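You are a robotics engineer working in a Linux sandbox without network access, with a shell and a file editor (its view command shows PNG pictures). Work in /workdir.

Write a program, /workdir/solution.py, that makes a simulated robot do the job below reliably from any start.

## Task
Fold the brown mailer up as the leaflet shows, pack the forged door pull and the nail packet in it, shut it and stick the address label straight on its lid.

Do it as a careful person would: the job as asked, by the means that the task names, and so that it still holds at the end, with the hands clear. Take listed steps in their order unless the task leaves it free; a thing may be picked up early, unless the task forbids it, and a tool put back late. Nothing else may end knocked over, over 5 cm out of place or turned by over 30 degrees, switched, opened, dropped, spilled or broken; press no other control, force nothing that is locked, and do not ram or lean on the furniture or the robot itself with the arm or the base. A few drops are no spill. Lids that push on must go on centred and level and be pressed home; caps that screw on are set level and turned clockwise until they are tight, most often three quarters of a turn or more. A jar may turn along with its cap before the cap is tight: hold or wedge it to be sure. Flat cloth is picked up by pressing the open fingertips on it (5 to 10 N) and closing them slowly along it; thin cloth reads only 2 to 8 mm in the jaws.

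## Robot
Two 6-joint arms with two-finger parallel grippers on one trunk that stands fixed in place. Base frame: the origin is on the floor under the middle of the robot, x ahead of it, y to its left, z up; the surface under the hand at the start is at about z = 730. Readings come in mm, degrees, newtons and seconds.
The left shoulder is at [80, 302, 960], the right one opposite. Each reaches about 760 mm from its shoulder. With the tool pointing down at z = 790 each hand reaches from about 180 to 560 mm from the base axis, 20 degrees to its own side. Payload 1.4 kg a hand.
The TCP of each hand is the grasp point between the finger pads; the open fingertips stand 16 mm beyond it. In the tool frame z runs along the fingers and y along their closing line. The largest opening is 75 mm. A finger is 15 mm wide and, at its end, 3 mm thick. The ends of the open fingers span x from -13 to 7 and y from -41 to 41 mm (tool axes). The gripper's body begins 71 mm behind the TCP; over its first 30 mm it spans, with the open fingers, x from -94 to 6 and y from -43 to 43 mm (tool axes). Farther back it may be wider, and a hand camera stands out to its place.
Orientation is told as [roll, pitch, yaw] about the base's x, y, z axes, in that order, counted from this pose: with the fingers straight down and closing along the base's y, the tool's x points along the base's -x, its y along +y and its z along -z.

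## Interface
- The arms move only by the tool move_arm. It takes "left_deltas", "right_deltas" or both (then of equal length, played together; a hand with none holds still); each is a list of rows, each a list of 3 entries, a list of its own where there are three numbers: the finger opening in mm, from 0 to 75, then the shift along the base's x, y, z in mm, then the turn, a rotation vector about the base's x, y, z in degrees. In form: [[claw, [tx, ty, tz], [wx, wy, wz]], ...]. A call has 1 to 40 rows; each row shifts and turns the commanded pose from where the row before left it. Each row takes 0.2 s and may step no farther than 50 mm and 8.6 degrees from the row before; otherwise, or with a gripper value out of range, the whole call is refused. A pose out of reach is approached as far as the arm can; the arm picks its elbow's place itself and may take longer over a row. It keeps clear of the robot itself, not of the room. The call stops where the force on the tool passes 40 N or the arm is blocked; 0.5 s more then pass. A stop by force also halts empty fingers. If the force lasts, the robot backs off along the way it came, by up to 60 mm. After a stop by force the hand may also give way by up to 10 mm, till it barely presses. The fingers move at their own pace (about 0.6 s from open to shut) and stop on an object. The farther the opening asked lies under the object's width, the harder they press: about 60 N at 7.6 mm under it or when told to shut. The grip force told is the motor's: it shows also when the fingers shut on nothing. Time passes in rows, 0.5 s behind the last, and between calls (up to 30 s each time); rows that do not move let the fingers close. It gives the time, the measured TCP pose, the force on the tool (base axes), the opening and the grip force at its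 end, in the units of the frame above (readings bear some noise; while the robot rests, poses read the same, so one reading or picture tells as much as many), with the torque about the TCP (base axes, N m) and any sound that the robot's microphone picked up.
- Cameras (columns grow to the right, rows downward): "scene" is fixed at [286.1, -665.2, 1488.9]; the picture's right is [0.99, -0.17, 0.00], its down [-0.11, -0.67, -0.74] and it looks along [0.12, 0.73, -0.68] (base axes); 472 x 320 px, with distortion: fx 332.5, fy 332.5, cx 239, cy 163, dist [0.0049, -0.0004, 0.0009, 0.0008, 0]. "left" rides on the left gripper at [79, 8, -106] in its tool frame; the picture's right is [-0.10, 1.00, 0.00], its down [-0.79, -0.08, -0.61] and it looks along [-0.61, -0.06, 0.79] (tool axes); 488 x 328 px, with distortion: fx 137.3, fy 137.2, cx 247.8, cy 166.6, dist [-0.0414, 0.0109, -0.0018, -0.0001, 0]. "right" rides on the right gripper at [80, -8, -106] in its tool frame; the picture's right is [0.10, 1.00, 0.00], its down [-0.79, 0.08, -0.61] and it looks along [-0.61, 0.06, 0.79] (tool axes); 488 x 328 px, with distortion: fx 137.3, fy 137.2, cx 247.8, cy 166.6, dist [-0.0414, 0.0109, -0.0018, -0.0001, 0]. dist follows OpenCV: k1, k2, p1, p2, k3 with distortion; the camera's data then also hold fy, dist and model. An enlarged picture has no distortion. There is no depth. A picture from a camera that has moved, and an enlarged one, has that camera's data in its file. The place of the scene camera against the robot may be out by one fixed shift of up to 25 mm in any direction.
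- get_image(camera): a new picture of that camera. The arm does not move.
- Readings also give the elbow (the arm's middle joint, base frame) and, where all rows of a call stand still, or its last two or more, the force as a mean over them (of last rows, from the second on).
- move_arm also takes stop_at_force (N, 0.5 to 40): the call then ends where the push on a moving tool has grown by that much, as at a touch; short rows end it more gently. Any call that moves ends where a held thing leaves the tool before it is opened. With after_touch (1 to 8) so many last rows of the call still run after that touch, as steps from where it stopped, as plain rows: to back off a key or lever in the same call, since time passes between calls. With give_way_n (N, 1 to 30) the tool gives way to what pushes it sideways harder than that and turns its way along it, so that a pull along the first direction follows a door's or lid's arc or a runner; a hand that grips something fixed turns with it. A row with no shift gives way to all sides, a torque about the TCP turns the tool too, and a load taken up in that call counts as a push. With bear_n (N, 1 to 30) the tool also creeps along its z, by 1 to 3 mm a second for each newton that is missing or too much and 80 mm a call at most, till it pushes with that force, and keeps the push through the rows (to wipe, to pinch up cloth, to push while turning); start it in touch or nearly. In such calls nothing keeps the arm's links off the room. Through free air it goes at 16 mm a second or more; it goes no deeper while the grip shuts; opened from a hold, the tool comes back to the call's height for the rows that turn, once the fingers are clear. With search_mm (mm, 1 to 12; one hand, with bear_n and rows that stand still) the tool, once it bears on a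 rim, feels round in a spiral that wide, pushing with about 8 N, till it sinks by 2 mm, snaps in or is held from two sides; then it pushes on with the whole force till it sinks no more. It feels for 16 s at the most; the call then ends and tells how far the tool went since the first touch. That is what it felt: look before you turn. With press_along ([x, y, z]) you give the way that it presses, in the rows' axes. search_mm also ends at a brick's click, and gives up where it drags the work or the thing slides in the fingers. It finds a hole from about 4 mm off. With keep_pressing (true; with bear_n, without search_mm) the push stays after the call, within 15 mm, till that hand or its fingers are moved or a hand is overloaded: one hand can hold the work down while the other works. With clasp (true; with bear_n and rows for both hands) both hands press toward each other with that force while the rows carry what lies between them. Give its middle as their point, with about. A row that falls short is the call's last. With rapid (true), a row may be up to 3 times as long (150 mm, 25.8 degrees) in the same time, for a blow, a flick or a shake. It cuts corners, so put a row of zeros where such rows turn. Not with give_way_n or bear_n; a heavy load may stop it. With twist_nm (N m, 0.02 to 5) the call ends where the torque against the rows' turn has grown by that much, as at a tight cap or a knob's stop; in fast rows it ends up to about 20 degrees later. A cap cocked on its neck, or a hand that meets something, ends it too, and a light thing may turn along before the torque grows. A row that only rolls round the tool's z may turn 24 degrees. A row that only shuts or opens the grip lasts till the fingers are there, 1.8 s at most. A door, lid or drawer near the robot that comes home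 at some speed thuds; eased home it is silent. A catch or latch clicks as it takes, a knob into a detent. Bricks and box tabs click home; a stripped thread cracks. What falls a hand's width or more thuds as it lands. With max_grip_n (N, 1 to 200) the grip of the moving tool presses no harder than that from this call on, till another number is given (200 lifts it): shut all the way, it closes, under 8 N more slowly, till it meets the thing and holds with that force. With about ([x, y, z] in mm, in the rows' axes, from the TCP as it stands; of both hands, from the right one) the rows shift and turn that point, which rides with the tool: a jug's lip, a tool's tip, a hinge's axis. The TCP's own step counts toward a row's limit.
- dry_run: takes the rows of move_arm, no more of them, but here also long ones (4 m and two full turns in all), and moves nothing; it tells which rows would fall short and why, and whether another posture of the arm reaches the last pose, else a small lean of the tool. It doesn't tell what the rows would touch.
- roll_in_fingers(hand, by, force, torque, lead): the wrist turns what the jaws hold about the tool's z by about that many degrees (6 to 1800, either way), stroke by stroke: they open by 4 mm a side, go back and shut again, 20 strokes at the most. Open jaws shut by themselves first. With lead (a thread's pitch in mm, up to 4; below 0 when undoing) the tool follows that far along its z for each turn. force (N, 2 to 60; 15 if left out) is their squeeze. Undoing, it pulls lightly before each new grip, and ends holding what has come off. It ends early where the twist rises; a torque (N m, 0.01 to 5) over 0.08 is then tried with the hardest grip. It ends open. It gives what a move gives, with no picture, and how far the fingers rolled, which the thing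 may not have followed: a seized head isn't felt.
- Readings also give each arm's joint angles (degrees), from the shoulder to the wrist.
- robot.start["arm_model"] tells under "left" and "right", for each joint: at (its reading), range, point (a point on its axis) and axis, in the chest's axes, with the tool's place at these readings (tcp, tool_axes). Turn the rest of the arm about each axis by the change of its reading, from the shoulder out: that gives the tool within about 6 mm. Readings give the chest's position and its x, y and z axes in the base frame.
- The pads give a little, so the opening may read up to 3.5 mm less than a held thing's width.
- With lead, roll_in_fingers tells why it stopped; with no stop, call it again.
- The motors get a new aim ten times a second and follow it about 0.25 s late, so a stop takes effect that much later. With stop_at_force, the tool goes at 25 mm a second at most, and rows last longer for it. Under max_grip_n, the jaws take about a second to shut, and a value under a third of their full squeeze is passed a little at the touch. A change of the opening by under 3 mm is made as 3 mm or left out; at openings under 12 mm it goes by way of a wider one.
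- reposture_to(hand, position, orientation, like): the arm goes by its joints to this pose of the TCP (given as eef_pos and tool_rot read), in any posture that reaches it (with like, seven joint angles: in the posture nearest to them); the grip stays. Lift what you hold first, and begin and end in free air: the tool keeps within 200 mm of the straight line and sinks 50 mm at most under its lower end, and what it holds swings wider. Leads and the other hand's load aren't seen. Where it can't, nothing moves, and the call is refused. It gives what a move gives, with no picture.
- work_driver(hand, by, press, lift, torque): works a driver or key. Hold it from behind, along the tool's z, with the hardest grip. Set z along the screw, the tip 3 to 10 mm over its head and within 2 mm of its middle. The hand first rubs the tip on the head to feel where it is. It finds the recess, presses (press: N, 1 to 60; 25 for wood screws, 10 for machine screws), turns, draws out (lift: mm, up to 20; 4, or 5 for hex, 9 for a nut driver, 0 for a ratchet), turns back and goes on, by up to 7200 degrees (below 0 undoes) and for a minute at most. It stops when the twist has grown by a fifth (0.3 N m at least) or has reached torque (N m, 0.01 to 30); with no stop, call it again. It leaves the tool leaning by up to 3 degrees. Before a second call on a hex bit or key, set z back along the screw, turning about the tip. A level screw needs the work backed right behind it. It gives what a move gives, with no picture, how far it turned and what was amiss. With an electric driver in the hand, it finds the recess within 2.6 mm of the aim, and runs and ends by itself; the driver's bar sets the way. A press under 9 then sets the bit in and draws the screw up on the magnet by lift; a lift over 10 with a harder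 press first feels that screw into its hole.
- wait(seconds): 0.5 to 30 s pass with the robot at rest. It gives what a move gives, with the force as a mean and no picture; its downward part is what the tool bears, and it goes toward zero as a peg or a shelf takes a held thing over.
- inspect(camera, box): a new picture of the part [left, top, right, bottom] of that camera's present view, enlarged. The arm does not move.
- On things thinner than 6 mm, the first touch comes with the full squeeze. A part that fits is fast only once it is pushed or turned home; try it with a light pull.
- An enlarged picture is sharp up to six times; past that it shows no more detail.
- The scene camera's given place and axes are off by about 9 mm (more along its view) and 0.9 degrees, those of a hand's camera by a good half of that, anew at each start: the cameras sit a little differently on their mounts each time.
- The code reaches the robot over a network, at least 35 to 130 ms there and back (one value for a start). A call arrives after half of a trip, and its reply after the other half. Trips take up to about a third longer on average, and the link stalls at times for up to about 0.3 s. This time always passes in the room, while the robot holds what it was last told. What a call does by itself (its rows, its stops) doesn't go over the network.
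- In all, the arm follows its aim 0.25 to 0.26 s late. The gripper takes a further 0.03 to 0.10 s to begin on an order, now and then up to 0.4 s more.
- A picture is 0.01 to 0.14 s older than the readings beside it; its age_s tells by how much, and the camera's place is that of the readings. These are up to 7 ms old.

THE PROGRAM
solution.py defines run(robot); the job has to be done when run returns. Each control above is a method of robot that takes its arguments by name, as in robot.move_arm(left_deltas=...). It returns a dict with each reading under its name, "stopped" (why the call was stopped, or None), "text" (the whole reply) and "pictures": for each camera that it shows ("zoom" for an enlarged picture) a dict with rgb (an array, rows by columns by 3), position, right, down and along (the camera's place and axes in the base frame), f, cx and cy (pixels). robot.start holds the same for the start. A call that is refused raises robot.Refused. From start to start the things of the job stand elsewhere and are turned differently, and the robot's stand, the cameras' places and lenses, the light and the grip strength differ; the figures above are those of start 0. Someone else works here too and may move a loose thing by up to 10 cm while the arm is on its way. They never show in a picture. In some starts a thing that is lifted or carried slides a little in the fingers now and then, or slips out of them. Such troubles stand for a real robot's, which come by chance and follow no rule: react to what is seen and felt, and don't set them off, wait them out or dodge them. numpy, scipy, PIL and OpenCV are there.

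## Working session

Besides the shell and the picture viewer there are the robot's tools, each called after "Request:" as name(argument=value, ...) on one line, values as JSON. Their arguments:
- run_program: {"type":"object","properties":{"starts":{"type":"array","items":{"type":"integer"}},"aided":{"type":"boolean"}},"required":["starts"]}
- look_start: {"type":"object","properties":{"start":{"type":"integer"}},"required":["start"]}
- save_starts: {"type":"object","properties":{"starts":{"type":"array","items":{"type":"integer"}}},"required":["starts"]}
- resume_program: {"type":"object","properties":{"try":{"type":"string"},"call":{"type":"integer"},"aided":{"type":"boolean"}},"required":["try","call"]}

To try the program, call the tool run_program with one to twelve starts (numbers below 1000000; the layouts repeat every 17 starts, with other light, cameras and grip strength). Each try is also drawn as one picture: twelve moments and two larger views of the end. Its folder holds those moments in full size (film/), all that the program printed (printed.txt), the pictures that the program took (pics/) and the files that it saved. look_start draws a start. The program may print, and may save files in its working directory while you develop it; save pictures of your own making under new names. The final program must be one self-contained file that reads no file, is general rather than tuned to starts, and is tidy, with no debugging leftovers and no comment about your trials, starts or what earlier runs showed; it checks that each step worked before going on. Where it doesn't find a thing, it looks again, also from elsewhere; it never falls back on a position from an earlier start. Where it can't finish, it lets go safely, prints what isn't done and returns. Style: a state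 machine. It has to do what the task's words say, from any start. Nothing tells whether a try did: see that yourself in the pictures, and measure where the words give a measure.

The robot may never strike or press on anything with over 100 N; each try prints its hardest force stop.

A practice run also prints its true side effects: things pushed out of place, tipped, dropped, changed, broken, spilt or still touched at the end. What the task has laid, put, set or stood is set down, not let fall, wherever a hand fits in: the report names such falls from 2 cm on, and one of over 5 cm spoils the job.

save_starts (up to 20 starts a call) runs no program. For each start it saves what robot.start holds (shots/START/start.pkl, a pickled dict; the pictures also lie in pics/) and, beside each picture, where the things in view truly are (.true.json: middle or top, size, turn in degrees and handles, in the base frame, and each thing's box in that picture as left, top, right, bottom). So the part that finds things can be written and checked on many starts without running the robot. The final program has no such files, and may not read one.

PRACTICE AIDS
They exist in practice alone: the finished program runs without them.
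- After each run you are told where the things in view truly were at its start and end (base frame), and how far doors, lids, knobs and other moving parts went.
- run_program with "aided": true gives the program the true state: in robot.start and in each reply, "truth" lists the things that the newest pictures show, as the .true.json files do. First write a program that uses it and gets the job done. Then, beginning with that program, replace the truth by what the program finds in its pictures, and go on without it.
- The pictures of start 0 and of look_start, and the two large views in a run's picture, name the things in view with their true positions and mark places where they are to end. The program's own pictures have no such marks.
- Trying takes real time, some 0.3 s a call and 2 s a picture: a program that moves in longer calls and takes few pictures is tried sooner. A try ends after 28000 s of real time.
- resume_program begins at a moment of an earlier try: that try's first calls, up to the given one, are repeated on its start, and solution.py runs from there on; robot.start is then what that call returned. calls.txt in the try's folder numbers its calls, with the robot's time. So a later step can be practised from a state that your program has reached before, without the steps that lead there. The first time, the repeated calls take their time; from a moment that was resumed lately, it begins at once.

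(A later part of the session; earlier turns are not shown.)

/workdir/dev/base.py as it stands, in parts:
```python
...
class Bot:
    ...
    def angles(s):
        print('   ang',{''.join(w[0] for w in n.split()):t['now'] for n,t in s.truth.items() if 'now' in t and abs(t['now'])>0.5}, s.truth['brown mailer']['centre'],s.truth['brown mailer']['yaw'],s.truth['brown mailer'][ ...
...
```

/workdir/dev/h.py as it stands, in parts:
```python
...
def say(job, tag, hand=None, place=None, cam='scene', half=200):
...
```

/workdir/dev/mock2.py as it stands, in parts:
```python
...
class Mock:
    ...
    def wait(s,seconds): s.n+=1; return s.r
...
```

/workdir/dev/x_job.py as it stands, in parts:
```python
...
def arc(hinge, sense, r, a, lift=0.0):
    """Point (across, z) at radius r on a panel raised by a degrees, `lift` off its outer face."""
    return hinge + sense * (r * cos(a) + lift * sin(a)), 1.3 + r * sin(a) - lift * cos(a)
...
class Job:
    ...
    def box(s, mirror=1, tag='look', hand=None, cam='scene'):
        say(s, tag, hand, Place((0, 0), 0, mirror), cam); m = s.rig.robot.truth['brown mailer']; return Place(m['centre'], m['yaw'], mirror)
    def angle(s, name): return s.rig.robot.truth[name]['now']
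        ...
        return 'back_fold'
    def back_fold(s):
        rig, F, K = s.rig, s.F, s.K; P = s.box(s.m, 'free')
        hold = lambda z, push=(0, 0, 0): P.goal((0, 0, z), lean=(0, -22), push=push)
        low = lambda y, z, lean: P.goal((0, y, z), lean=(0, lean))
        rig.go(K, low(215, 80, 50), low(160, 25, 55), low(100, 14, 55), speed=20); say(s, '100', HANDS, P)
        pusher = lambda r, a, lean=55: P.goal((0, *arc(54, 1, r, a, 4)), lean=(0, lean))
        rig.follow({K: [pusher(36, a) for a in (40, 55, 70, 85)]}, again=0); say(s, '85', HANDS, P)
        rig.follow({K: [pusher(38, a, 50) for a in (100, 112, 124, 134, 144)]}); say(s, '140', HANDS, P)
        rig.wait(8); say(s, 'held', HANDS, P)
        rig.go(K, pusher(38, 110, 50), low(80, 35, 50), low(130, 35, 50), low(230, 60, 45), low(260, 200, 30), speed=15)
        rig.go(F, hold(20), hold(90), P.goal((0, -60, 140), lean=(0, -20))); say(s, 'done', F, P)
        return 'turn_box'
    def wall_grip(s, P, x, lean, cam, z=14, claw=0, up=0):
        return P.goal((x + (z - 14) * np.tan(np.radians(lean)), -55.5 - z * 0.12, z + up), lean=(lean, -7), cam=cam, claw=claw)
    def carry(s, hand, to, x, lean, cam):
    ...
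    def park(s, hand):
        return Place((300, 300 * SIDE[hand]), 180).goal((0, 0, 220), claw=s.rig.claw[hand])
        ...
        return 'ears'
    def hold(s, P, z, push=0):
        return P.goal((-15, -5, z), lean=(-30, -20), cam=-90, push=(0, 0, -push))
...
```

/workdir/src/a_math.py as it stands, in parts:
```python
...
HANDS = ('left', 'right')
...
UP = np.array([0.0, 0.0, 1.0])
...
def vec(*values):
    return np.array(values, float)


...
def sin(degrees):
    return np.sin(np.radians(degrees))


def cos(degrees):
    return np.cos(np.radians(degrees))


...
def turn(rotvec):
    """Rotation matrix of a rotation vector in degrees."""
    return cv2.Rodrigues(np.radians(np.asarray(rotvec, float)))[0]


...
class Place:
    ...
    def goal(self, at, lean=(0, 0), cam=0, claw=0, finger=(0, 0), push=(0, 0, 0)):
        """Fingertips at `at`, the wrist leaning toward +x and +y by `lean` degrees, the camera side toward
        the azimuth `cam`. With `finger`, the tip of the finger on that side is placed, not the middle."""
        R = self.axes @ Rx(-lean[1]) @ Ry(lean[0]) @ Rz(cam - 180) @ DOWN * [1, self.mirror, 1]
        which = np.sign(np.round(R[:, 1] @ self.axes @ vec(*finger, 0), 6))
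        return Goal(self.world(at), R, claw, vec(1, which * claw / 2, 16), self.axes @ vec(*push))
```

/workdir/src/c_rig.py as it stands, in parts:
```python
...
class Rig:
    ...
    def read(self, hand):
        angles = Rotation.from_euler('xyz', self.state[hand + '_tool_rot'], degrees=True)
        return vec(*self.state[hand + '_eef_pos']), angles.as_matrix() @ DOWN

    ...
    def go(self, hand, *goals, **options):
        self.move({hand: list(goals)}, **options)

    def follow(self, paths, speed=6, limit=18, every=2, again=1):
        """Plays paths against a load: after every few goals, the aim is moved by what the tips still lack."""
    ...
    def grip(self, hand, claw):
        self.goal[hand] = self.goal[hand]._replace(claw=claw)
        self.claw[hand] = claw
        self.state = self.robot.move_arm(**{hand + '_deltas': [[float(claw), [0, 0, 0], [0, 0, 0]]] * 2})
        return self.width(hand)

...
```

```bash
cd /workdir; python3 - <<'E'
s=open('dev/x_job.py').read()
i=s.index("    def hold(s, P, z, push=0):")
s=s[:i]+'''    def clamp(s, P, tip=0, z=14, claw=0, up=0, lean=-25, push=0):
        """H on the front wall, which leans out by `tip`"""
        return P.goal((-40 + (z - 14) * np.tan(np.radians(lean)), -54 - z * np.tan(np.radians(tip)), z + up), lean=(lean, -tip), cam=180, claw=claw, push=(0, 0, -push))
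    def ears(s):
        rig, W, H = s.rig, s.W, s.H; P = s.box(s.m); t = 90 - s.angle('front wall')
        rig.go(H, s.clamp(P, t, 100, 44), s.clamp(P, t, 62, 44)); rig.go(H, s.clamp(P, t, 14, 44), speed=12); print('grip', rig.grip(H, 0))
        rig.go(H, s.clamp(P, -1), s.clamp(P, -1, push=12), speed=5, spin=3); say(s, 'clamped', H, P)
        for e in (-1, 1):
            def push(a, off=5):
                z = 15 if e < 0 else np.interp(a, (30, 90), (15, 25))
                return P.goal((85 + 39 * cos(a) + off * sin(a), e * (57 - 39 * sin(a) + off * cos(a)), z), lean=(40, np.interp(a, (40, 110), (-22 if e < 0 else 0, -8))), cam=0)
            out = lambda z: P.goal((150, e * 80, z), lean=(40, -22 if e < 0 else 0), cam=0)
            rig.go(W, out(110), out(20), push(-20))
            rig.follow({W: [push(a) for a in (5, 25, 45)]}, again=0, every=3); say(s, '45', HANDS, P)
            rig.follow({W: [push(a) for a in (65, 85)]}, again=0); say(s, '85', HANDS, P)
            rig.follow({W: [push(a) for a in (100, 115, 128)]}, every=3); say(s, '128', HANDS, P)
            rig.wait(8)
            rig.go(W, push(100), push(75), push(55), P.goal((140, e * 25, 25), lean=(40, -8), cam=0), speed=12); say(s, 'rel', HANDS, P)
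            rig.go(W, P.goal((150, e * 25, 110), lean=(40, -8), cam=0))
        s.P = P
        return 'side'
    def side(s):
        rig, W, H, P = s.rig, s.W, s.H, s.P
        fin = lambda x, z, lean, claw=0, toward=-12: P.goal((x, -15, z), lean=(lean, toward), cam=-90, claw=claw, finger=(-1, 0))
        rig.go(W, fin(220, 120, 45), fin(220, 50, 45))
        rig.go(H, s.clamp(P, 4, lean=-33, up=22), speed=10); say(s, 'tilt', HANDS, P)
        rig.go(W, fin(205, 12, 50), fin(172, 10, 55), speed=10); say(s, 'under', HANDS, P)
        rig.go(H, s.clamp(P, -1), s.clamp(P, -1, push=15), speed=6, spin=3); say(s, 'hold', HANDS, P)
        return 'side_fold'
    def side_fold(s):
        rig, W, H = s.rig, s.W, s.H; P = s.box(s.m)
        fin = lambda x, z, lean, claw=0, toward=-12, y=-5: P.goal((x, y, z), lean=(lean, toward), cam=-90, claw=claw, finger=(-1, 0))
        rig.follow({W: [fin(*arc(88.2, 1, 84, a, 4), 50, y=-15) for a in (20, 35, 50, 65, 78, 90)]}, again=0); say(s, '90', HANDS, P)
        over = lambda b, r=30: (86 - r * sin(b) + 4 * cos(b), 54 + r * cos(b) + 2 * sin(b))
        rig.go(W, fin(*over(0), 45, 54), speed=4)
        rig.follow({W: [fin(*over(b), lean, 54) for b, lean in ((20, 42), (40, 38), (60, 34), (80, 30))]}, again=0); say(s, 'b80', HANDS, P)
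        rig.follow({W: [fin(*over(b), lean, 54) for b, lean in ((95, 24), (110, 18))]}, again=0); say(s, 'b110', HANDS, P)
        rig.go(W, fin(56, 34, 8, 54), speed=4); say(s, 'plunge', HANDS, P)
        rig.go(W, fin(62, 22, 0, 46), speed=4); say(s, 'plunge', HANDS, P)
        rig.go(W, P.goal((85, -5, 18), lean=(0, -12), cam=-90, claw=24), speed=4); say(s, 'near', W, P)
        rig.go(W, P.goal((85, -5, 16), lean=(0, -12), cam=-90, claw=0), speed=4, max_grip_n=30); rig.wait(2); say(s, 'shut', W, P)
        rig.grip(W, 30); rig.go(W, P.goal((85, -20, 90), lean=(0, -12), cam=-90, claw=30), s.park(W), max_grip_n=200)
        rig.go(H, s.clamp(P, -1), speed=5); rig.grip(H, 40); rig.go(H, s.clamp(P, 3, 90, 40), s.park(H)); say(s, 'done', W, P)
        if s.m == 1: return 'pack'
        s.W, s.H, s.m = 'right', 'left', 1
        return 'ears'
'''
open('dev/x_job.py','w').write(s)
E
cat dev/mock2.py | head -50; STOP=pack ./b; python3 dev/mock2.py 2>&1 | tail -20
```

```text
"""kinematic dry check of solution.py: python3 dev/mock2.py [x y yaw]  (box truth stays fixed)"""
import sys,pickle,json,os,numpy as np,runpy,io,contextlib,traceback
G=runpy.run_path('/workdir/solution.py'); G=G['run'].__globals__
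class Refused(Exception): pass
class Mock:
    Refused=Refused
    def __init__(s,n=9):
        s.start=pickle.load(open(f'/workdir/shots/{n}/start.pkl','rb')); T={}
        for c in['scene','left','right']:
            for t in json.load(open(f'/workdir/shots/{n}/pics/000_{c}.true.json'))['things']: T[t['name']]=t
        s.A={h:G['Arm'](s.start,h) for h in G['HANDS']}; s.pics=s.start['pictures']; s.n=0
        if G['RESUME']:
            ck=pickle.load(open(f"/workdir/runs/{G['RESUME'][0]}/ck_{G['RESUME'][1]}.pkl",'rb')); T=ck['truth']; rig=ck['job'][2]['rig'][2]; s.start.update(rig['state']); s.P=dict(rig['command']); s.n=ck['n']
        else: s.P={h:(np.array(s.start[h+'_eef_pos']),G['Rotation'].from_euler('xyz',s.start[h+'_tool_rot'],degrees=True).as_matrix()@G['DOWN']) for h in s.A}
        if len(sys.argv)>3: T['brown mailer'].update(centre=[float(sys.argv[1]),float(sys.argv[2]),731],yaw=float(sys.argv[3]))
        for t in T.values():
            if 'front wall' in t['name']: t['now']=max(t['now'],20)
        s.start['truth']=list(T.values()); s.r={k:v for k,v in s.start.items() if k!='arm_model'}; s.r['pictures']={}
    def move_arm(s,**k):
        s.r=dict(s.r); s.n+=1; H=[h for h in s.A if k.get(h+'_deltas')]; n=len(k[H[0]+'_deltas']); assert 1<=n<=40; bad={}
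        for i in range(n):
            for h in H:
                c,d,w=k[h+'_deltas'][i]; assert 0<=c<=75 and np.linalg.norm(d)<=50.001 and np.linalg.norm(w)<=8.6,(c,d,w)
                s.P[h]=(s.P[h][0]+d,G['turn'](w)@s.P[h][1]); s.r[h+'_gripper_width']=max(c,2)
            S={h:s.A[h].solve(*s.P[h]) for h in s.A}; R=G['RADII']
            v={'gap':(G['norm'](S['left'][2][:,None]-S['right'][2])-R[:,None]-R).min()+8}
            for h in H: v['room '+h]=S[h][1]-3; v['body '+h]=(S[h][2][:,0]-R+1000*(S[h][2][:,2]>980)).min()-160; v['table '+h]=(S[h][2][3:,2]-R[3:]).min()-730
            for a,b in v.items():
                if b<0 and b<bad.get(a,(0,))[0]: bad[a]=(round(b),S[a.split()[-1]][0].round() if 'room' in a else '')
        if bad: print('MOCK',s.n,[f.lineno-L0 for f in traceback.extract_stack() if f.filename.endswith('solution.py') and f.lineno>L0 and f.name not in('run','call','step')],bad,file=sys.stderr)
        for h in H:
            p,R=s.P[h]; s.r[h+'_eef_pos']=p.tolist(); s.r[h+'_tool_rot']=G['Rotation'].from_matrix(R@G['DOWN']).as_euler('xyz',degrees=True).tolist(); s.r[h+'_wrist_force']=[0,0,14]
        s.r['t']+=.6+.2*n; return s.r
    def setbox(s,P):
        for t in s.start['truth']:
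            if t['name']=='brown mailer': t.update(centre=[*P.xy,731],yaw=P.yaw)
    def wait(s,seconds): s.n+=1; return s.r
    def get_image(s,camera): s.n+=1; return {'pictures':{camera:s.pics[camera]},'truth':s.start['truth']}
    def inspect(s,camera,box): s.n+=1; return {'pictures':{'zoom':s.pics[camera]},'truth':s.start['truth']}
L0=sum(len(open(f'/workdir/src/{f}.py').readlines()) for f in('a_math','b_arm','c_rig'))
m=Mock(); os.chdir('/tmp')
for nm in('carry','drag'):
    def wrapm(f):
        def g(s,*a,**k):
            r=f(s,*a,**k); P=[x for x in a if isinstance(x,G['Place'])][0]; m.setbox(P); return r
        return g
    if hasattr(G['Job'],nm): setattr(G['Job'],nm,wrapm(getattr(G['Job'],nm)))
buf=io.StringIO()
with contextlib.redirect_stdout(buf): G['run'](m)
t=buf.getvalue(); print(t[t.find('File'):] if 'File' in t else '', [l for l in t.split('\n') if 'TROUBLE' in l or l.startswith('(')]); print('mock',m.n,'calls',round(m.r['t']),'s')
MOCK 57 [96] {'room right': (-7, array([40., 56., 35., 92., 93., 43.]))}
MOCK 99 [133] {'body right': (-360, '')}
MOCK 100 [133] {'body right': (-212, ''), 'room right': (-2, array([ 78.,  61., 144., -87., 138., -57.]))}
MOCK 101 [133] {'room right': (-2, array([ 78.,  61., 144., -87., 138., -57.])), 'body right': (-107, '')}
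MOCK 102 [134] {'body right': (-102, '')}
MOCK 104 [140] {'body left': (-9, '')}
MOCK 105 [141] {'body left': (-2, '')}
MOCK 162 [133] {'body left': (-389, '')}
MOCK 163 [133] {'body left': (-234, ''), 'room left': (-28, array([  75.,   70.,  159., -113.,  136.,  -61.]))}
MOCK 164 [133] {'room left': (-28, array([  75.,   70.,  159., -113.,  136.,  -61.])), 'body left': (-120, '')}
MOCK 165 [134] {'room left': (-23, array([  74.,   66.,  160., -108.,  134.,  -59.])), 'body left': (-116, '')}
MOCK 167 [140] {'body right': (-6, '')}
 ['(np.float64(28.961506508982357), np.float64(93.56825385702257), np.float64(197.23065020359184))']
mock 223 calls 276 s
```

```bash
cd /workdir; STOP=pack ./b 040_start9 103; python3 dev/mock2.py 2>&1 | tail -20
```

```text
MOCK 110 [140] {'body left': (-8, '')}
MOCK 111 [141] {'body left': (-1, '')}
MOCK 173 [140] {'body right': (-5, '')}
 []
mock 229 calls 293 s
```

```bash
cd /workdir; STOP=ears; sed -i "s/        s.W, s.H, s.m = 'right', 'left', 1\n        return 'ears'//" dev/x_job.py; python3 - <<'E'
s=open('/workdir/dev/x_job.py').read()
s=s.replace("""        s.W, s.H, s.m = 'right', 'left', 1
        return 'ears'
""","""        s.W, s.H, s.m = 'right', 'left', 1
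        return 'second'
    def second(s): return 'ears'
""")
open('/workdir/dev/x_job.py','w').write(s)
E
STOP=second ./b 040_start9 103
```

```text
(no output)
```

Request:
resume_program(try="040_start9", call=103, aided=true)

```text
start 9: the program ran to its end; ended at 234 s after 60 calls; force stops 0; side effects: pc box front is still touched; picture: runs/043_start9/film.png
truly, at the start (base frame, mm): brown mailer middle [415.0, 78.0, 731.0], turned -111.0 degrees; forged door pull middle [519.0, 365.0, 744.0], turned 118.0 degrees; brown mailer inside top [419.0, 77.0, 733.0], turned -111.0 degrees; nail packet middle [407.0, 354.0, 739.0], turned 157.0 degrees; address label middle [586.0, -218.0, 805.0], turned -87.0 degrees; brown mailer left front ear middle [381.0, 207.0, 731.0], turned to -0.0 degrees (shut 90.0, open 0.0); brown mailer right front ear middle [303.0, 5.0, 731.0], turned to -0.0 degrees (shut 90.0, open 0.0); brown mailer left inner wall middle [477.0, 238.0, 731.0], turned to 0.0 degrees (shut 90.0, open 0.0); brown mailer right inner wall middle [353.0, -82.0, 731.0], turned to 0.0 degrees (shut 90.0, open 0.0); brown mailer left wall top middle [466.0, 211.0, 731.0], turned to 0.0 degrees (shut 90.0, open 0.0); brown mailer right wall top middle [363.0, -55.0, 731.0], turned to 0.0 degrees (shut 90.0, open 0.0); brown mailer left outer wall middle [456.0, 184.0, 731.0], turned to -0.0 degrees (shut 90.0, open 0.0); brown mailer right outer wall middle [374.0, -28.0, 731.0], turned to -0.0 degrees (shut 90.0, open 0.0); brown mailer front wall middle [341.0, 107.0, 731.0], turned to 0.0 degrees (shut 90.0, open 0.0); brown mailer right back ear middle [449.0, -51.0, 731.0], turned to 0.0 degrees (shut 90.0, open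 0.0); brown mailer left back ear middle [527.0, 151.0, 731.0], turned to 0.0 degrees (shut 90.0, open 0.0)
truly, at the end (base frame, mm): brown mailer middle [389.0, 55.0, 735.0], turned -89.0 degrees; forged door pull middle [519.0, 365.0, 744.0], turned 118.0 degrees; brown mailer inside top [393.0, 55.0, 736.0], turned -89.0 degrees; nail packet middle [407.0, 354.0, 739.0], turned 157.0 degrees; address label middle [586.0, -218.0, 805.0], turned -87.0 degrees; brown mailer front wall middle [335.0, 53.0, 760.0], turned to 89.2 degrees (shut 90.0, open 0.0); brown mailer left inner wall middle [387.0, 158.0, 801.0], turned to 63.2 degrees (shut 90.0, open 0.0); brown mailer right front ear middle [337.0, -55.0, 755.0], turned to -1.0 degrees (shut 90.0, open 0.0); brown mailer left wall top middle [386.0, 176.0, 782.0], turned to 25.8 degrees (shut 90.0, open 0.0); brown mailer left front ear middle [356.0, 139.0, 763.0], turned to 89.1 degrees (shut 90.0, open 0.0); brown mailer right outer wall middle [392.0, -58.0, 732.0], turned to 2.4 degrees (shut 90.0, open 0.0); brown mailer left outer wall middle [387.0, 160.0, 758.0], turned to 48.8 degrees (shut 90.0, open 0.0); brown mailer left back ear middle [433.0, 150.0, 770.0], turned to 64.9 degrees (shut 90.0, open 0.0); brown mailer right wall top middle [392.0, -87.0, 732.0], turned to 1.2 degrees (shut 90.0, open 0.0); brown mailer back wall middle [455.0, 56.0, 758.0], turned to 62.3 degrees (shut 90.0, open 0.0); brown mailer right back ear middle [457.0, -52.0, 752.0], turned to -0.5 degrees (shut 90.0, open 0.0)
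truly, parts that move: brown mailer left front ear turns from 90 (shut) to 0 (open) degrees: -0 at the start, -1 to 150 on the way, 89.1 at the end; brown mailer right front ear turns from 90 (shut) to 0 (open) degrees: -0 at the start, -1 to -0 on the way, -1 at the end; brown mailer left inner wall turns from 90 (shut) to 0 (open) degrees: 0 at the start, 0 to 110 on the way, 63.2 at the end; brown mailer right inner wall turns from 90 (shut) to 0 (open) degrees: 0 at the start, 0 to 1.3 on the way, 1.3 at the end; brown mailer left wall top turns from 90 (shut) to 0 (open) degrees: 0 at the start, 0 to 56 on the way, 25.8 at the end; brown mailer right wall top turns from 90 (shut) to 0 (open) degrees: 0 at the start, 0 to 1.8 on the way, 1.2 at the end; brown mailer left outer wall turns from 90 (shut) to 0 (open) degrees: -0 at the start, -0 to 91.4 on the way, 48.8 at the end; brown mailer right outer wall turns from 90 (shut) to 0 (open) degrees: -0 at the start, -0 to 2.4 on the way, 2.4 at the end
] -90 
#129 188s 128 l[60.4 18.  25.4][61 15 24] F[ 1 -5  3] g0.0 r[-43.2 -55.6  13. ][-40 -53  16] F[-1 -1 14] g2.0 | lfe89 fw89 lbe45 bw72 tf9 l-12 [391, 46, 731] -90 
#132 200s rel l[137.2  17.2  23.1][138  20  24] F[ 1  4 -3] g0.0 r[-43.  -55.7  12.9][-40 -53  16] F[-2 -1 14] g2.0 | lfe89 fw89 lbe38 bw72 tf9 l-12 [391, 46, 731] -90 
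== side @133
#136 206s tilt l[221.   -7.9  49.9][221  -8  51] F[-1  0  4] g0.0 r[-44.5 -55.5  31.9][-43 -53  33] F[ 3  3 -3] g2.0 | lfe89 fw81 lbe38 bw72 tf9 l-12 [382, 42, 749] -89 8
#138 208s under l[175.   -8.9   8. ][174 -11   8] F[ 0 -3  3] g0.0 r[-43.8 -54.3  32.7][-42 -52  34] F[ 3  3 -2] g2.0 | lfe89 fw81 lbe38 bw72 tf9 l-12 [382, 43, 749] -89 8
#140 210s hold l[170.6 -12.6   7.4][170 -14   7] F[-1 -3  2] g0.0 r[-42.2 -56.4  12.7][-38 -53  17] F[ 0  0 15] g2.0 | lfe89 liw6 lwt7 low13 fw90 lbe38 bw72 tf9 l-12 [388, 47, 732] -89 
== side_fold @140
#141 210s look | lfe89 liw6 lwt7 low13 fw90 lbe38 bw72 tf9 l-12 [388, 47, 732] -89 
#145 217s 90 l[ 92.6 -16.6  86.1][ 93 -14  86] F[ 3  5 -3] g0.0 r[-42.6 -56.1  12.4][-39 -52  17] F[-1  0 16] g2.0 | lfe89 liw7 lwt8 low82 fw90 lbe85 bw58 tf9 l-12 [388, 47, 732] -89 
#149 222s b80 l[56.1 -7.1 63.8][56 -6 65] F[3 0 5] g53.4 r[-42.5 -56.1  12.4][-39 -53  16] F[ 0  0 15] g2.0 | lfe90 liw15 lwt56 low90 fw90 lbe99 bw59 tf9 l-12 [388, 47, 731] -89 
#151 223s b110 l[52.3 -6.8 51.6][52 -5 53] F[ 5 -1 10] g53.4 r[-42.5 -56.1  12.4][-38 -52  17] F[ 0 -1 16] g2.0 | lfe113 liw57 lwt42 low91 fw90 lbe98 bw59 tf9 l-12 [388, 47, 731] -89 
#153 224s plunge l[48.2 -5.7 41. ][49 -7 41] F[ 3 -3  4] g53.4 r[-42.5 -56.1  12.4][-37 -51  18] F[ 0  0 19] g2.0 | lfe102 liw82 lwt39 low88 fw90 lbe89 bw61 tf9 l-12 [388, 47, 731] -89 
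#155 225s plunge l[49.  -3.9 29.3][49 -4 31] F[ 3 -4 13] g45.8 r[-42.5 -56.1  12.4][-38 -53  16] F[ 0 -1 15] g2.0 | lfe89 liw97 lwt32 low89 fw90 lbe90 bw61 tf9 l-12 [388, 47, 731] -89 
#157 226s near l[72.9 -3.7 26.2][70  0 30] F[ 1 -3 22] g32.8 | lfe90 liw109 lwt26 low90 fw90 lbe90 bw61 tf9 l-12 [388, 47, 731] -89 
#160 230s shut l[72.4 -4.  25.7][70  0 30] F[ 2 -3 25] g32.8 | lfe90 liw110 lwt25 low90 fw90 lbe91 bw62 tf9 l-12 [388, 47, 731] -89 
TROUBLE #162 stopped in row 4 (left hand): the held thing left the tool; the commanded pose is now the measured one line [535, 319, 464, 263, 260]
#163 234s end l[ 92.2 -26.  101.8][ 92 -25 102] F[0 1 1] g29.0 r[-43.1 -54.2  15.9][-42 -54  17] F[-1 -1  5] g2.0 | lfe89 liw63 lwt26 low49 fw89 lbe65 bw62 tf9 l-12 [389, 55, 735] -89 2
```

```bash
cd /workdir; cat runs/043_start9/printed.txt | cut -c1-200 | head -12; ./pv 043_start9 3 1.1 108 112 114 116 129 145 151 157 163
```

```text
== ears @103
#104 148s look | fw81 bw73 tf9 l-12 [386, 42, 731] -90 
grip 2.0
#109 155s clamped r[-43.7 -55.2  13.2][-39 -51  18] F[ 1  0 15] g2.0 | fw89 bw72 tf9 l-12 [391, 46, 732] -90 
#112 162s 45 l[115.1 -41.   13.7][116 -44  13] F[ 2 -4  3] g0.0 r[-42.7 -55.8  13. ][-39 -52  17] F[ 1  0 13] g2.0 | lfe26 fw89 bw72 tf9 l-12 [392, 45, 732] -90 
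#114 164s 85 l[ 92.9 -20.7  16.2][ 94 -23  15] F[ 3 -3  3] g0.0 r[-42.7 -55.8  13. ][-39 -52  17] F[ 0  0 14] g2.0 | lfe84 fw89 bw72 tf9 l-12 [392, 45, 732] -90 
#117 167s 128 l[ 61.3 -27.9  16.1][ 61 -26  17] F[2 2 2] g0.0 r[-42.6 -55.8  13. ][-39 -53  17] F[ 0 -1 14] g2.0 | lfe149 fw89 bw72 tf9 l-12 [392, 45, 732] -90 
#120 178s rel l[138.7 -21.5  26.5][138 -24  26] F[-1 -4  2] g0.0 r[-42.4 -56.2  13. ][-39 -53  17] F[ 0  0 15] g2.0 | lfe89 fw89 bw72 tf9 l-12 [392, 45, 732] -90 
#124 184s 45 l[111.1  31.2  17.1][112  35  18] F[ 2  6 -3] g0.0 r[-43.3 -55.6  13. ][-40 -52  17] F[-1 -1 14] g2.0 | lfe89 fw91 lbe50 bw90 tf9 l-12 [391, 46, 733] -90 1
#126 186s 85 l[89.8 11.2 23.8][90 14 24] F[ 1  4 -3] g0.0 r[-43.2 -55.6  13. ][-39 -52  17] F[ 0 -1 14] g2.0 | lfe89 fw89 lbe90 bw76 tf9 l-12 [391, 46, 732] -90 
#129 188s 128 l[60.4 18.  25.4][61 15 24] F[ 1 -5  3] g0.0 r[-43.2 -55.6  13. ][-40 -53  16] F[-1 -1 14] g2.0 | lfe89 fw89 lbe45 bw72 tf9 l-12 [391, 46, 731] -90 
#132 200s rel l[137.2  17.2  23.1][138  20  24] F[ 1  4 -3] g0.0 r[-43.  -55.7  12.9][-40 -53  16] F[-2 -1 14] g2.0 | lfe89 fw89 lbe38 bw72 tf9 l-12 [391, 46, 731] -90 
```

View /workdir/v/m.png

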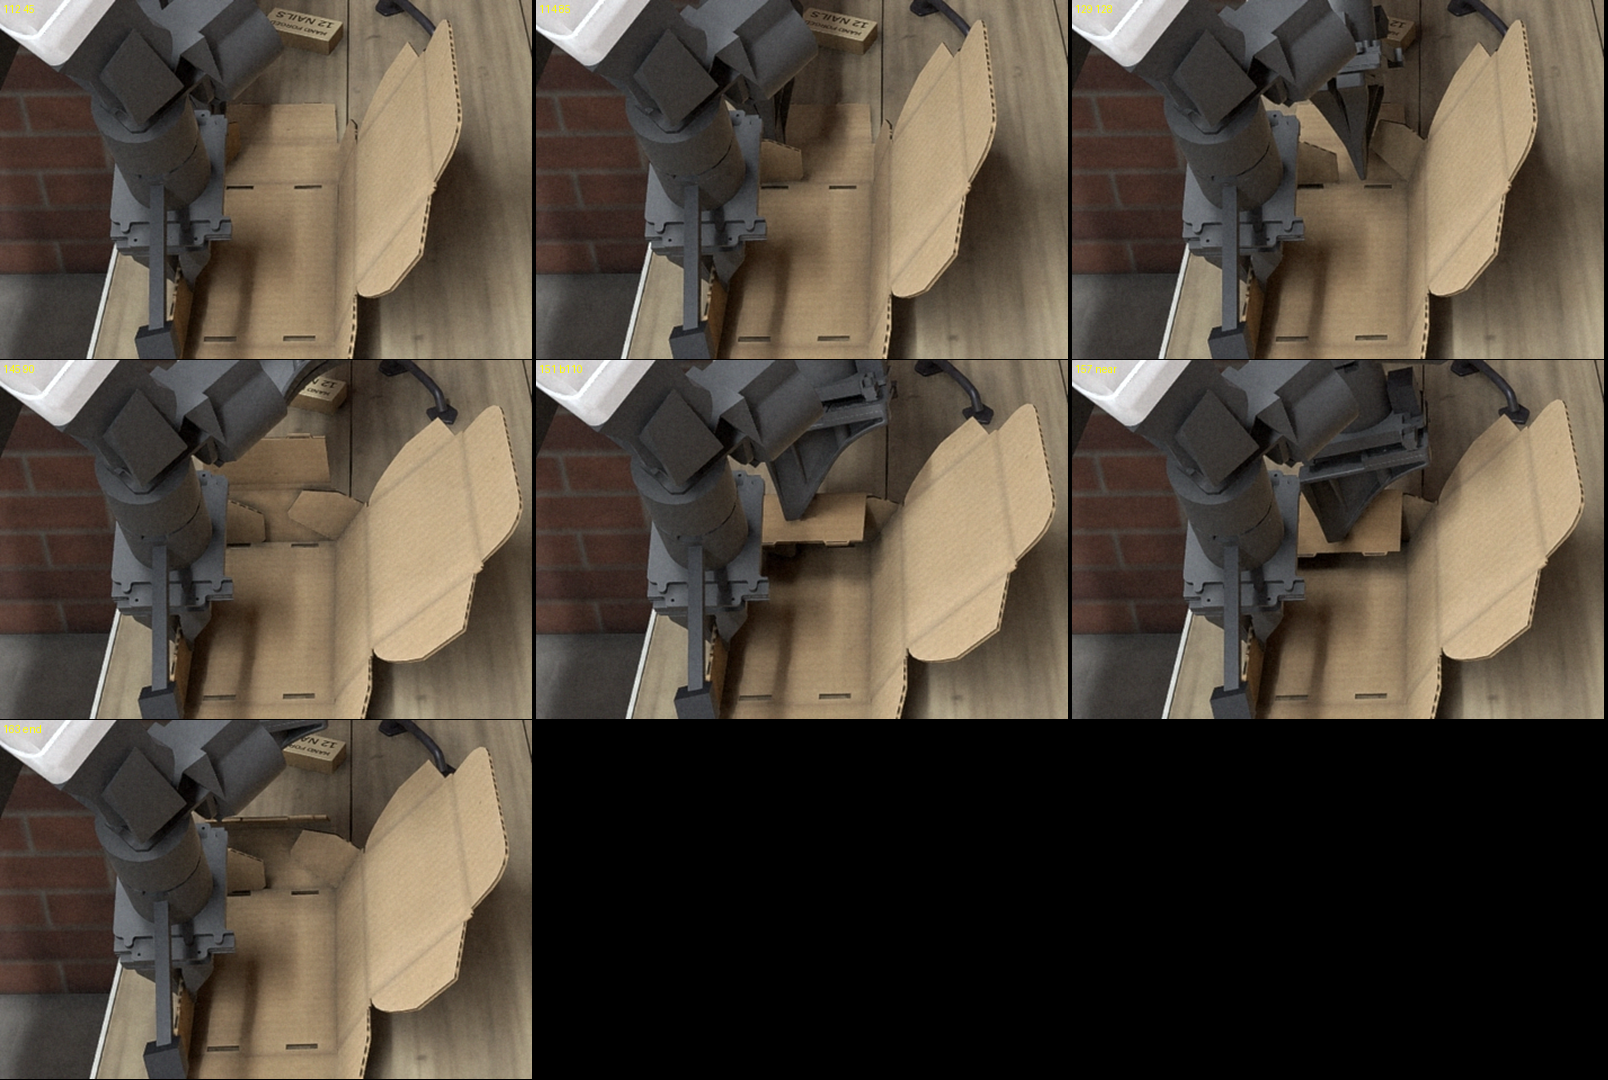

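```bash
cd /workdir; cat dev/flat.py | head -30; grep -n "140\|144" runs/034_start9/printed.txt | cut -c1-220
```

```text
HALF=np.array([(10.7,-105),(85.3,-105),(85.3,-103),(110.5,-100.7),(134.7,-87),(134.7,-61),(131,-57.3),(131,-55.3),(139.4,-55.3),(139.4,-51.3),(195,-48),(195,48),(139.4,51.3),(139.4,55.3),(131,55.3),(131,57.3),(134.7,61),(134.7,87),(110.5,100.7),(85.3,103),(85.3,105),(77.5,105),(77.5,107.3),(85,109),(97.5,118),(108,132),(118.7,151),(118.7,187.5),(77.5,201.5),(77.5,209.5),(72.5,209.5),(72.5,233),(71,241),(66.6,247.4),(60,251.8),(52.5,253.3)],float)
NOTCH=np.array([(-7.6,-97.4),(0,-94.3),(7.6,-97.4)])
OUTLINE=np.vstack([HALF,HALF[::-1]*[-1,1],NOTCH])
def samples(poly,step,minlen=6):
    P=[];T=[]
    for a,b in zip(poly,np.roll(poly,-1,0)):
        L=np.linalg.norm(b-a)
        if L<minlen: continue
        n=max(1,int(L/step))
        for k in range(n): P.append(a+(b-a)*(k+.5)/n); T.append((b-a)/L)
    return np.array(P),np.array(T)
OP,OT=samples(OUTLINE,5)
LP=[];LT=[]
for sx in(1,-1):
    for sy in(1,-1):
        for y in(21,25,29,33,36): LP.append((sx*81.6,sy*y)); LT.append((0,1))
        for x in range(97,130,4): LP.append((sx*x,sy*56.3)); LT.append((1,0))
LP=np.array(LP,float);LT=np.array(LT,float)
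def feats(rgb):
    g=cv2.GaussianBlur(rgb.astype(np.float32),(0,0),0.8)+2; l=np.log(g)
    return l[...,0]-l[...,1]+0.3*(l[...,1]-l[...,2]), np.log(g.mean(2))
def samp(img,uv):
    sh=uv.shape[:-1]; uv=uv.reshape(-1,uv.shape[-2],2).astype(np.float32)
    return cv2.remap(img,uv[...,0],uv[...,1],cv2.INTER_LINEAR,borderMode=cv2.BORDER_CONSTANT,borderValue=np.nan).reshape(sh)
def moved(cam,x,about):
    D=rv(x[3:6]); c=dict(cam); c['position']=about+D@(cam['position']-about)+x[:3]
    for k in('right','down','along'): c[k]=D@cam[k]
    return c
def fit_cam(cam,o,yaw,tcp,x0=None,dbg=False):
    C,Lm=feats(cam['rgb']); R=Rz(yaw); W=lambda P,z:np.c_[P,np.full(len(P),z)]@R.T+o
24:#48 58s 140 l[ 24.8 -23.5  27.9][ 28 -25  27] F[ 4 -8  6] g0.0 r[28.4 11.  -1. ][24  7  6] F[ 0  6 25] g0.0 | fw136 l8 [383, 33, 731] -180 
```

```bash
cd /workdir; cat > src/d_mailer.py <<'E'


# ---------------------------------------------------------------- the mailer

# In its own frame the blank lies flat, x along the long walls and y toward the lid.
# For each panel: the one it hangs on, the way it points, and how far out its hinge lies.
CARD = 2.6
HINGES = {'front': ('base', (0, -1), 54), 'back': ('base', (0, 1), 54),
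          'lid': ('back', (0, 1), 105), 'tuck': ('lid', (0, 1), 209.5)}
for sign, mark in ((1, '+'), (-1, '-')):
    HINGES.update({name + mark: (parent, (sign, 0), distance) for name, parent, distance in (
        ('front ear', 'front', 85), ('back ear', 'back', 85), ('wing', 'lid', 77.3), ('outer', 'base', 88.2),
        ('top', 'outer' + mark, 139.4), ('inner', 'top' + mark, 146))})


def folded(panel, points, angles):
    """Where points of a panel, given on the flat blank with z from the card's middle, lie at these hinge angles."""
    points = np.array(points, float)
    while panel != 'base':
        parent, way, distance = HINGES[panel]
        way = vec(*way, 0)
        points = (points - distance * way) @ turn(np.cross(way, UP) * angles.get(panel, 0)).T + distance * way
        panel = parent
    return points + CARD / 2 * UP
E
sed -i 's#src/c_rig.py dev/x_job.py#src/c_rig.py src/d_mailer.py dev/x_job.py#' b; sed -i "s/('a_math','b_arm','c_rig')/('a_math','b_arm','c_rig','d_mailer')/" dev/mock2.py
python3 - <<'E'
s=open('dev/x_job.py').read()
old=s[s.index("    def back_fold(s):"):s.index("    def wall_grip(")]
new='''    def back_fold(s):
        rig, F, K = s.rig, s.F, s.K; P = s.box(s.m, 'free')
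        hold = lambda z, push=(0, 0, 0): P.goal((0, -12, z), lean=(0, -32), push=push)
        low = lambda y, z, lean: P.goal((0, y, z), lean=(0, lean))
        rig.go(F, P.goal((0, 0, 12), lean=(0, -22)), hold(9), speed=10); rig.go(F, hold(3), hold(2, (0, 0, -22)), speed=5)
        rig.go(K, low(215, 80, 50), low(160, 25, 55), low(100, 14, 55), speed=20); say(s, '100', HANDS, P)
        pusher = lambda r, a, lean=55: P.goal((0, *arc(54, 1, r, a, 4)), lean=(0, lean))
        rig.follow({K: [pusher(36, a) for a in (40, 55, 70, 85)]}, again=0); say(s, '85', HANDS, P)
        rig.follow({K: [pusher(40, a, l) for a, l in ((100, 50), (112, 48), (124, 45), (134, 42), (144, 40), (152, 40))]}, again=2, limit=22); say(s, '140', HANDS, P)
        rig.wait(12); say(s, 'held', HANDS, P)
        rig.go(K, pusher(38, 110, 50), low(80, 35, 50), low(130, 35, 50), low(230, 60, 45), low(260, 200, 30), speed=15)
        rig.go(F, hold(20), P.goal((0, -30, 90), lean=(0, -25)), P.goal((0, -60, 140), lean=(0, -20))); say(s, 'done', F, P)
        return 'turn_box'
'''
s=s.replace(old,new)
old=s[s.index("        for e in (-1, 1):\n            def push(a, off=5):"):s.index("        s.P = P\n")]
new='''        P = s.box(s.m)
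        for e, wall in ((-1, 'front'), (1, 'back')):
            th = s.angle(wall + ' wall')
            def push(a, off=4):
                h = 14 if e < 0 else np.interp(a, (10, 60), (14, 9))
                return P.goal(folded(wall + ' ear+', (85 + 38, e * (54 + h), -off), {wall: th, wall + ' ear+': a}), lean=(40, np.interp(a, (40, 110), (-22 if e < 0 else 0, -8))), cam=0)
            out = lambda z: P.goal((150, e * 80, z), lean=(40, -22 if e < 0 else 0), cam=0)
            rig.go(W, out(110), out(20), push(-20))
            rig.follow({W: [push(a) for a in (5, 25, 45)]}, again=0, every=3); say(s, '45', HANDS, P)
            rig.follow({W: [push(a) for a in (65, 85)]}, again=0); say(s, '85', HANDS, P)
            rig.follow({W: [push(a) for a in (100, 115, 130)]}, every=3); say(s, '128', HANDS, P)
            rig.wait(8)
            rig.go(W, push(100), push(75), push(55), P.goal((140, e * 25, 25), lean=(40, -8), cam=0), speed=12); say(s, 'rel', HANDS, P)
            rig.go(W, P.goal((150, e * 25, 110), lean=(40, -8), cam=0))
'''
s=s.replace(old,new)
open('dev/x_job.py','w').write(s)
E
STOP=second ./b 039_start9 69; python3 dev/mock2.py 2>&1 | tail -20
```

```text
MOCK 114 [143] {'body left': (-8, '')}
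MOCK 115 [144] {'body left': (-1, '')}
 []
mock 170 calls 215 s
```

Request:
resume_program(try="039_start9", call=69, aided=true)

```text
start 9: the program ran to its end; ended at 252 s after 101 calls; force stops 0; side effects: none; picture: runs/044_start9/film.png
truly, at the start (base frame, mm): brown mailer middle [415.0, 78.0, 731.0], turned -111.0 degrees; forged door pull middle [519.0, 365.0, 744.0], turned 118.0 degrees; brown mailer inside top [419.0, 77.0, 733.0], turned -111.0 degrees; nail packet middle [407.0, 354.0, 739.0], turned 157.0 degrees; address label middle [586.0, -218.0, 805.0], turned -87.0 degrees; brown mailer left front ear middle [381.0, 207.0, 731.0], turned to -0.0 degrees (shut 90.0, open 0.0); brown mailer right front ear middle [303.0, 5.0, 731.0], turned to -0.0 degrees (shut 90.0, open 0.0); brown mailer left inner wall middle [477.0, 238.0, 731.0], turned to 0.0 degrees (shut 90.0, open 0.0); brown mailer right inner wall middle [353.0, -82.0, 731.0], turned to 0.0 degrees (shut 90.0, open 0.0); brown mailer left wall top middle [466.0, 211.0, 731.0], turned to 0.0 degrees (shut 90.0, open 0.0); brown mailer right wall top middle [363.0, -55.0, 731.0], turned to 0.0 degrees (shut 90.0, open 0.0); brown mailer left outer wall middle [456.0, 184.0, 731.0], turned to -0.0 degrees (shut 90.0, open 0.0); brown mailer right outer wall middle [374.0, -28.0, 731.0], turned to -0.0 degrees (shut 90.0, open 0.0); brown mailer front wall middle [341.0, 107.0, 731.0], turned to 0.0 degrees (shut 90.0, open 0.0); brown mailer right back ear middle [449.0, -51.0, 731.0], turned to 0.0 degrees (shut 90.0, open 0.0); brown mailer left back ear middle [527.0, 151.0, 731.0], turned to 0.0 degrees (shut 90.0, open 0.0)
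truly, at the end (base frame, mm): brown mailer middle [398.0, 54.0, 731.0], turned -90.0 degrees; forged door pull middle [519.0, 365.0, 744.0], turned 118.0 degrees; brown mailer inside top [402.0, 54.0, 733.0], turned -90.0 degrees; nail packet middle [407.0, 354.0, 739.0], turned 157.0 degrees; address label middle [586.0, -218.0, 805.0], turned -87.0 degrees; brown mailer left inner wall middle [397.0, 150.0, 794.0], turned to 33.3 degrees (shut 90.0, open 0.0); brown mailer left wall top middle [397.0, 171.0, 776.0], turned to 55.8 degrees (shut 90.0, open 0.0); brown mailer left front ear middle [362.0, 143.0, 759.0], turned to 80.2 degrees (shut 90.0, open 0.0); brown mailer left outer wall middle [397.0, 158.0, 752.0], turned to 53.7 degrees (shut 90.0, open 0.0); brown mailer left lid wing middle [485.0, 139.0, 832.0], turned to 66.0 degrees (shut 90.0, open 0.0); brown mailer left back ear middle [465.0, 163.0, 752.0], turned to -7.2 degrees (shut 90.0, open 0.0); brown mailer right inner wall middle [399.0, -117.0, 734.0], turned to 1.3 degrees (shut 90.0, open 0.0); brown mailer right front ear middle [341.0, -55.0, 755.0], turned to -0.7 degrees (shut 90.0, open 0.0); brown mailer front wall middle [340.0, 54.0, 756.0], turned to 80.8 degrees (shut 90.0, open 0.0); brown mailer right wall top middle [399.0, -89.0, 732.0], turned to 1.2 degrees (shut 90.0, open 0.0); brown mailer tuck flap middle [530.0, 55.0, 891.0], turned to 10.8 degrees (shut 90.0, open 0.0)
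truly, parts that move: brown mailer left front ear turns from 90 (shut) to 0 (open) degrees: -0 at the start, -1.1 to 135.7 on the way, 80.2 at the end; brown mailer right front ear turns from 90 (shut) to 0 (open) degrees: -0 at the start, -1.1 to -0 on the way, -0.7 at the end; brown mailer left inner wall turns from 90 (shut) to 0 (open) degrees: 0 at the start, 0 to 63.5 on the way, 33.3 at the end; brown mailer right inner wall turns from 90 (shut) to 0 (open) degrees: 0 at the start, 0 to 1.4 on the way, 1.3 at the end; brown mailer left wall top turns from 90 (shut) to 0 (open) degrees: 0 at the start, 0 to 100.4 on the way, 55.8 at the end; brown mailer right wall top turns from 90 (shut) to 0 (open) degrees: 0 at the start, 0 to 1.9 on the way, 1.2 at the end; brown mailer left outer wall turns from 90 (shut) to 0 (open) degrees: -0 at the start, -0 to 90.6 on the way, 53.7 at the end; brown mailer right outer wall turns from 90 (shut) to 0 (open) degrees: -0 at the start, -0 to 2.6 on the way, 0.8 at the end
7, 731] -94 
#133 199s 128 l[73.6 22.9 17.7][75 20 16] F[ 4 -5  3] g0.0 r[-42.3 -56.4  12.9][-40 -54  16] F[-3 -1 15] g2.3 | lfe80 fw91 rbe-5 lbe-5 bw81 tf11 l-4 llw118 [391, 37, 731] -94 
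#136 210s rel l[151.6  15.2  21.9][152  18  22] F[-1  4 -3] g0.0 r[-41.2 -57.   12.9][-38 -54  16] F[-3  0 16] g2.3 | lfe80 fw91 rbe-5 lbe-5 bw76 tf11 l-4 llw65 [391, 37, 732] -93 
== side @137
#140 216s tilt l[224.6 -11.1  48.8][224 -13  49] F[ 0 -3  4] g0.0 r[-45.  -55.3  31. ][-43 -53  33] F[ 4  4 -3] g2.0 | lfe80 fw82 rbe-5 lbe-5 bw76 tf11 l-4 llw65 [389, 44, 748] -90 7
#142 219s under l[176.1 -13.    8.2][176 -13   9] F[0 0 3] g0.0 r[-44.6 -54.7  31.6][-43 -53  33] F[ 3  3 -2] g2.0 | lfe80 fw82 rbe-5 lbe-5 bw76 tf11 l-4 llw65 [390, 45, 749] -90 8
#144 221s hold l[170.1 -16.7   7.8][170 -17   8] F[ 2 -1  3] g0.0 r[-43.4 -55.9  13. ][-37 -50  19] F[ 1  1 20] g2.0 | lfe80 liw8 lwt9 low10 fw90 rbe-5 lbe-8 bw76 tf11 l-4 llw65 [396, 51, 733] -90 1
== side_fold @144
#145 221s look | lfe80 liw8 lwt9 low10 fw90 rbe-5 lbe-8 bw76 tf11 l-4 llw65 [396, 51, 733] -90 1
#149 228s 90 l[ 91.4 -17.3  86.5][ 92 -15  87] F[ 3  4 -1] g0.0 r[-44.1 -55.3  12.6][-40 -52  17] F[-1 -2 19] g2.0 | lfe89 liw8 lwt9 low81 fw90 rbe-5 lbe-10 bw64 tf11 l-4 llw65 [396, 51, 732] -90 
#153 233s b80 l[56.7 -7.6 63. ][ 57 -11  62] F[ 4 -6  4] g53.4 r[-44.  -55.2  12.4][-40 -51  17] F[-1 -1 17] g2.0 | lfe90 liw12 lwt59 low90 fw90 rbe-5 lbe-8 bw61 tf11 l-4 llw65 [396, 51, 731] -90 
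#155 234s b110 l[52.8 -6.7 48.8][53 -9 48] F[ 2 -4  2] g53.6 r[-44.  -55.2  12.4][-39 -51  17] F[ 1 -1 18] g2.0 | lfe90 liw11 lwt88 low90 fw90 rbe-5 lbe-8 bw61 tf11 l-4 llw65 [396, 51, 731] -90 
#157 235s plunge l[51.3 -5.4 37.4][52 -8 37] F[ 2 -6  5] g53.6 r[-43.9 -55.2  12.4][-39 -51  18] F[ 0  0 18] g2.0 | lfe90 liw16 lwt100 low90 fw90 rbe-5 lbe-8 bw61 tf11 l-4 llw65 [396, 51, 731] -90 
#159 236s plunge l[55.5 -3.3 25.7][57 -6 25] F[ 2 -4  4] g45.8 r[-43.9 -55.2  12.4][-39 -51  17] F[ 0 -1 18] g2.0 | lfe90 liw36 lwt100 low90 fw90 rbe-5 lbe-8 bw61 tf11 l-4 llw65 [396, 51, 731] -90 
#161 237s near l[78.  -2.5 20.9][79 -4 21] F[ 1 -3  4] g23.8 | lfe90 liw54 lwt100 low90 fw90 rbe-5 lbe-8 bw60 tf11 l-4 llw65 [396, 51, 731] -90 
#164 241s shut l[79.  -3.1 20. ][78 -1 22] F[ 0 -1 10] g19.7 | lfe89 liw64 lwt96 low89 fw90 rbe-5 lbe-8 bw59 tf11 l-4 llw66 [396, 51, 731] -90 
#170 252s done l[247.6 -97.  218.5][247 -97 218] F[-1  1 -1] g29.6 | lfe80 liw33 lwt56 low54 fw81 rbe-5 lbe-7 bw59 tf11 l-4 llw66 [398, 54, 731] -90 
== second @170
```

```bash
cd /workdir; cat runs/044_start9/printed.txt | cut -c1-200 | head -22; ./pv 044_start9
```

```text
== back_fold @69
#70 95s free | fw80 bw40 tf9 l12 [382, 26, 731] -180 
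#74 103s 100 l[  3.4 -13.4  -0.4][ -3 -10   6] F[-3 -3 21] g0.0 r[ 3.8 99.9 16.6][  4 100  17] F[1 1 3] g0.0 | fw67 bw41 tf9 l11 [382, 27, 731] -180 
#77 106s 85 l[  3.4 -13.4  -0.4][ -2 -10   5] F[-2 -5 21] g0.0 r[ 1.8 66.5 33.5][ 3 68 31] F[ 1  4 -4] g0.0 | fw67 bw70 tf9 l11 [382, 27, 731] -180 
#83 112s 140 l[  3.5 -13.6  -0.6][ -2 -11   5] F[-2 -6 21] g0.0 r[ 2.2 20.7 25.5][ 5 22 27] F[ 6 14 15] g0.0 | fw67 rbe-14 lbe-14 bw142 tf9 l-22 [382, 27, 731] -180 
#85 125s held l[  3.5 -13.8  -0.6][ -3 -10   5] F[-3 -5 22] g0.0 r[ 2.2 20.2 25.3][ 2 21 27] F[ 3 10 13] g0.0 | fw67 rbe-17 lbe-17 bw142 tf9 l-22 [382, 27, 731] -180 
#88 133s done l[ -3.3 -52.1 140. ][ -4 -52 140] F[-2  2 -2] g0.0 | fw67 rbe-17 lbe-5 bw83 tf11 l-4 [382, 28, 731] -180 
== turn_box @88
#89 133s look | fw67 rbe-17 lbe-5 bw83 tf11 l-4 [382, 28, 731] -180 
grip 2.0
#96 143s carried | fw81 rbe-5 lbe-5 bw80 tf11 l-4 [386, 39, 731] -127 
#99 147s look | fw81 rbe-5 lbe-5 bw80 tf11 l-4 [386, 39, 731] -127 
grip 2.0
#106 159s carried | fw81 rbe-5 lbe-5 bw79 tf11 l-4 [387, 41, 731] -90 
== ears @106
#107 159s look | fw81 rbe-5 lbe-5 bw79 tf11 l-4 [387, 41, 731] -90 
grip 2.0
#112 165s clamped r[-43.8 -55.4  12.9][-39 -51  17] F[ 1  1 14] g2.0 | fw89 rbe-5 lbe-5 bw79 tf11 l-4 [393, 45, 731] -90 
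#113 165s look | fw89 rbe-5 lbe-5 bw79 tf11 l-4 [393, 45, 731] -90 
#116 173s 45 l[116.6 -31.9  15. ][117 -35  13] F[ 3 -5  4] g0.0 r[-43.7 -55.5  12.9][-40 -52  17] F[ 0  0 14] g2.0 | lfe39 fw89 rbe-5 lbe-5 bw79 tf11 l-4 [393, 45, 732] -90 
#118 175s 85 l[ 93.6 -13.2  17.5][ 94 -15  16] F[ 2 -3  2] g0.0 r[-43.7 -55.5  12.9][-39 -52  17] F[ 1  0 14] g2.0 | lfe84 fw89 rbe-5 lbe-5 bw79 tf11 l-4 [393, 45, 732] -90 
#121 177s 128 l[ 62.9 -21.6  16.7][ 62 -19  18] F[1 2 3] g0.0 r[-43.5 -55.6  12.9][-39 -52  17] F[ 0  1 13] g2.0 | lfe135 fw89 rbe-5 lbe-5 bw79 tf11 l-4 [393, 45, 731] -90 
[(70, 'free', 'scene'), (74, '100', 'scene'), (77, '85', 'scene'), (83, '140', 'scene'), (85, 'held', 'scene'), (88, 'done', 'scene'), (89, 'look', 'scene'), (96, 'carried', 'scene'), (99, 'look', 'scene'), (106, 'carried', 'scene'), (107, 'look', 'scene'), (112, 'clamped', 'scene'), (113, 'look', 'scene'), (116, '45', 'scene'), (118, '85', 'scene'), (121, '128', 'scene'), (124, 'rel', 'scene'), (128, '45', 'scene'), (130, '85', 'scene'), (133, '128', 'scene'), (136, 'rel', 'scene'), (140, 'tilt', 'scene'), (142, 'under', 'scene'), (144, 'hold', 'scene'), (145, 'look', 'scene'), (149, '90', 'scene'), (153, 'b80', 'scene'), (155, 'b110', 'scene'), (157, 'plunge', 'scene'), (159, 'plunge', 'scene'), (161, 'near', 'scene'), (164, 'shut', 'scene'), (170, 'done', 'scene')]
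```

```bash
cd /workdir; grep -E "^#1(24|28|30|33) " runs/044_start9/printed.txt | cut -c1-200; ./pv 044_start9 3 1.1 85 113 124 128 130 133 149 161 164
```

```text
#124 188s rel l[141.9 -17.5  25.4][142 -19  25] F[ 0 -3  2] g0.0 r[-43.4 -55.8  12.9][-39 -52  17] F[ 0  0 14] g2.0 | lfe80 fw89 rbe-5 lbe-5 bw79 tf11 l-4 [393, 45, 731] -90 
#128 194s 45 l[125.5  27.   20.4][126  31  22] F[5 4 3] g0.0 r[-41.2 -56.3  12.9][-38 -54  16] F[-3  0 16] g2.3 | lfe80 fw91 rbe-5 lbe-5 bw74 tf11 l-4 llw50 [391, 36, 731] -94 
#130 196s 85 l[104.   10.5  16.6][105  13  17] F[ 3  5 -3] g0.0 r[-42.2 -56.3  12.9][-40 -54  16] F[-4 -1 17] g2.3 | lfe80 fw91 rbe-5 lbe-5 bw84 tf11 l-4 llw88 [391, 37, 731] -94 
#133 199s 128 l[73.6 22.9 17.7][75 20 16] F[ 4 -5  3] g0.0 r[-42.3 -56.4  12.9][-40 -54  16] F[-3 -1 15] g2.3 | lfe80 fw91 rbe-5 lbe-5 bw81 tf11 l-4 llw118 [391, 37, 731] -94 
```

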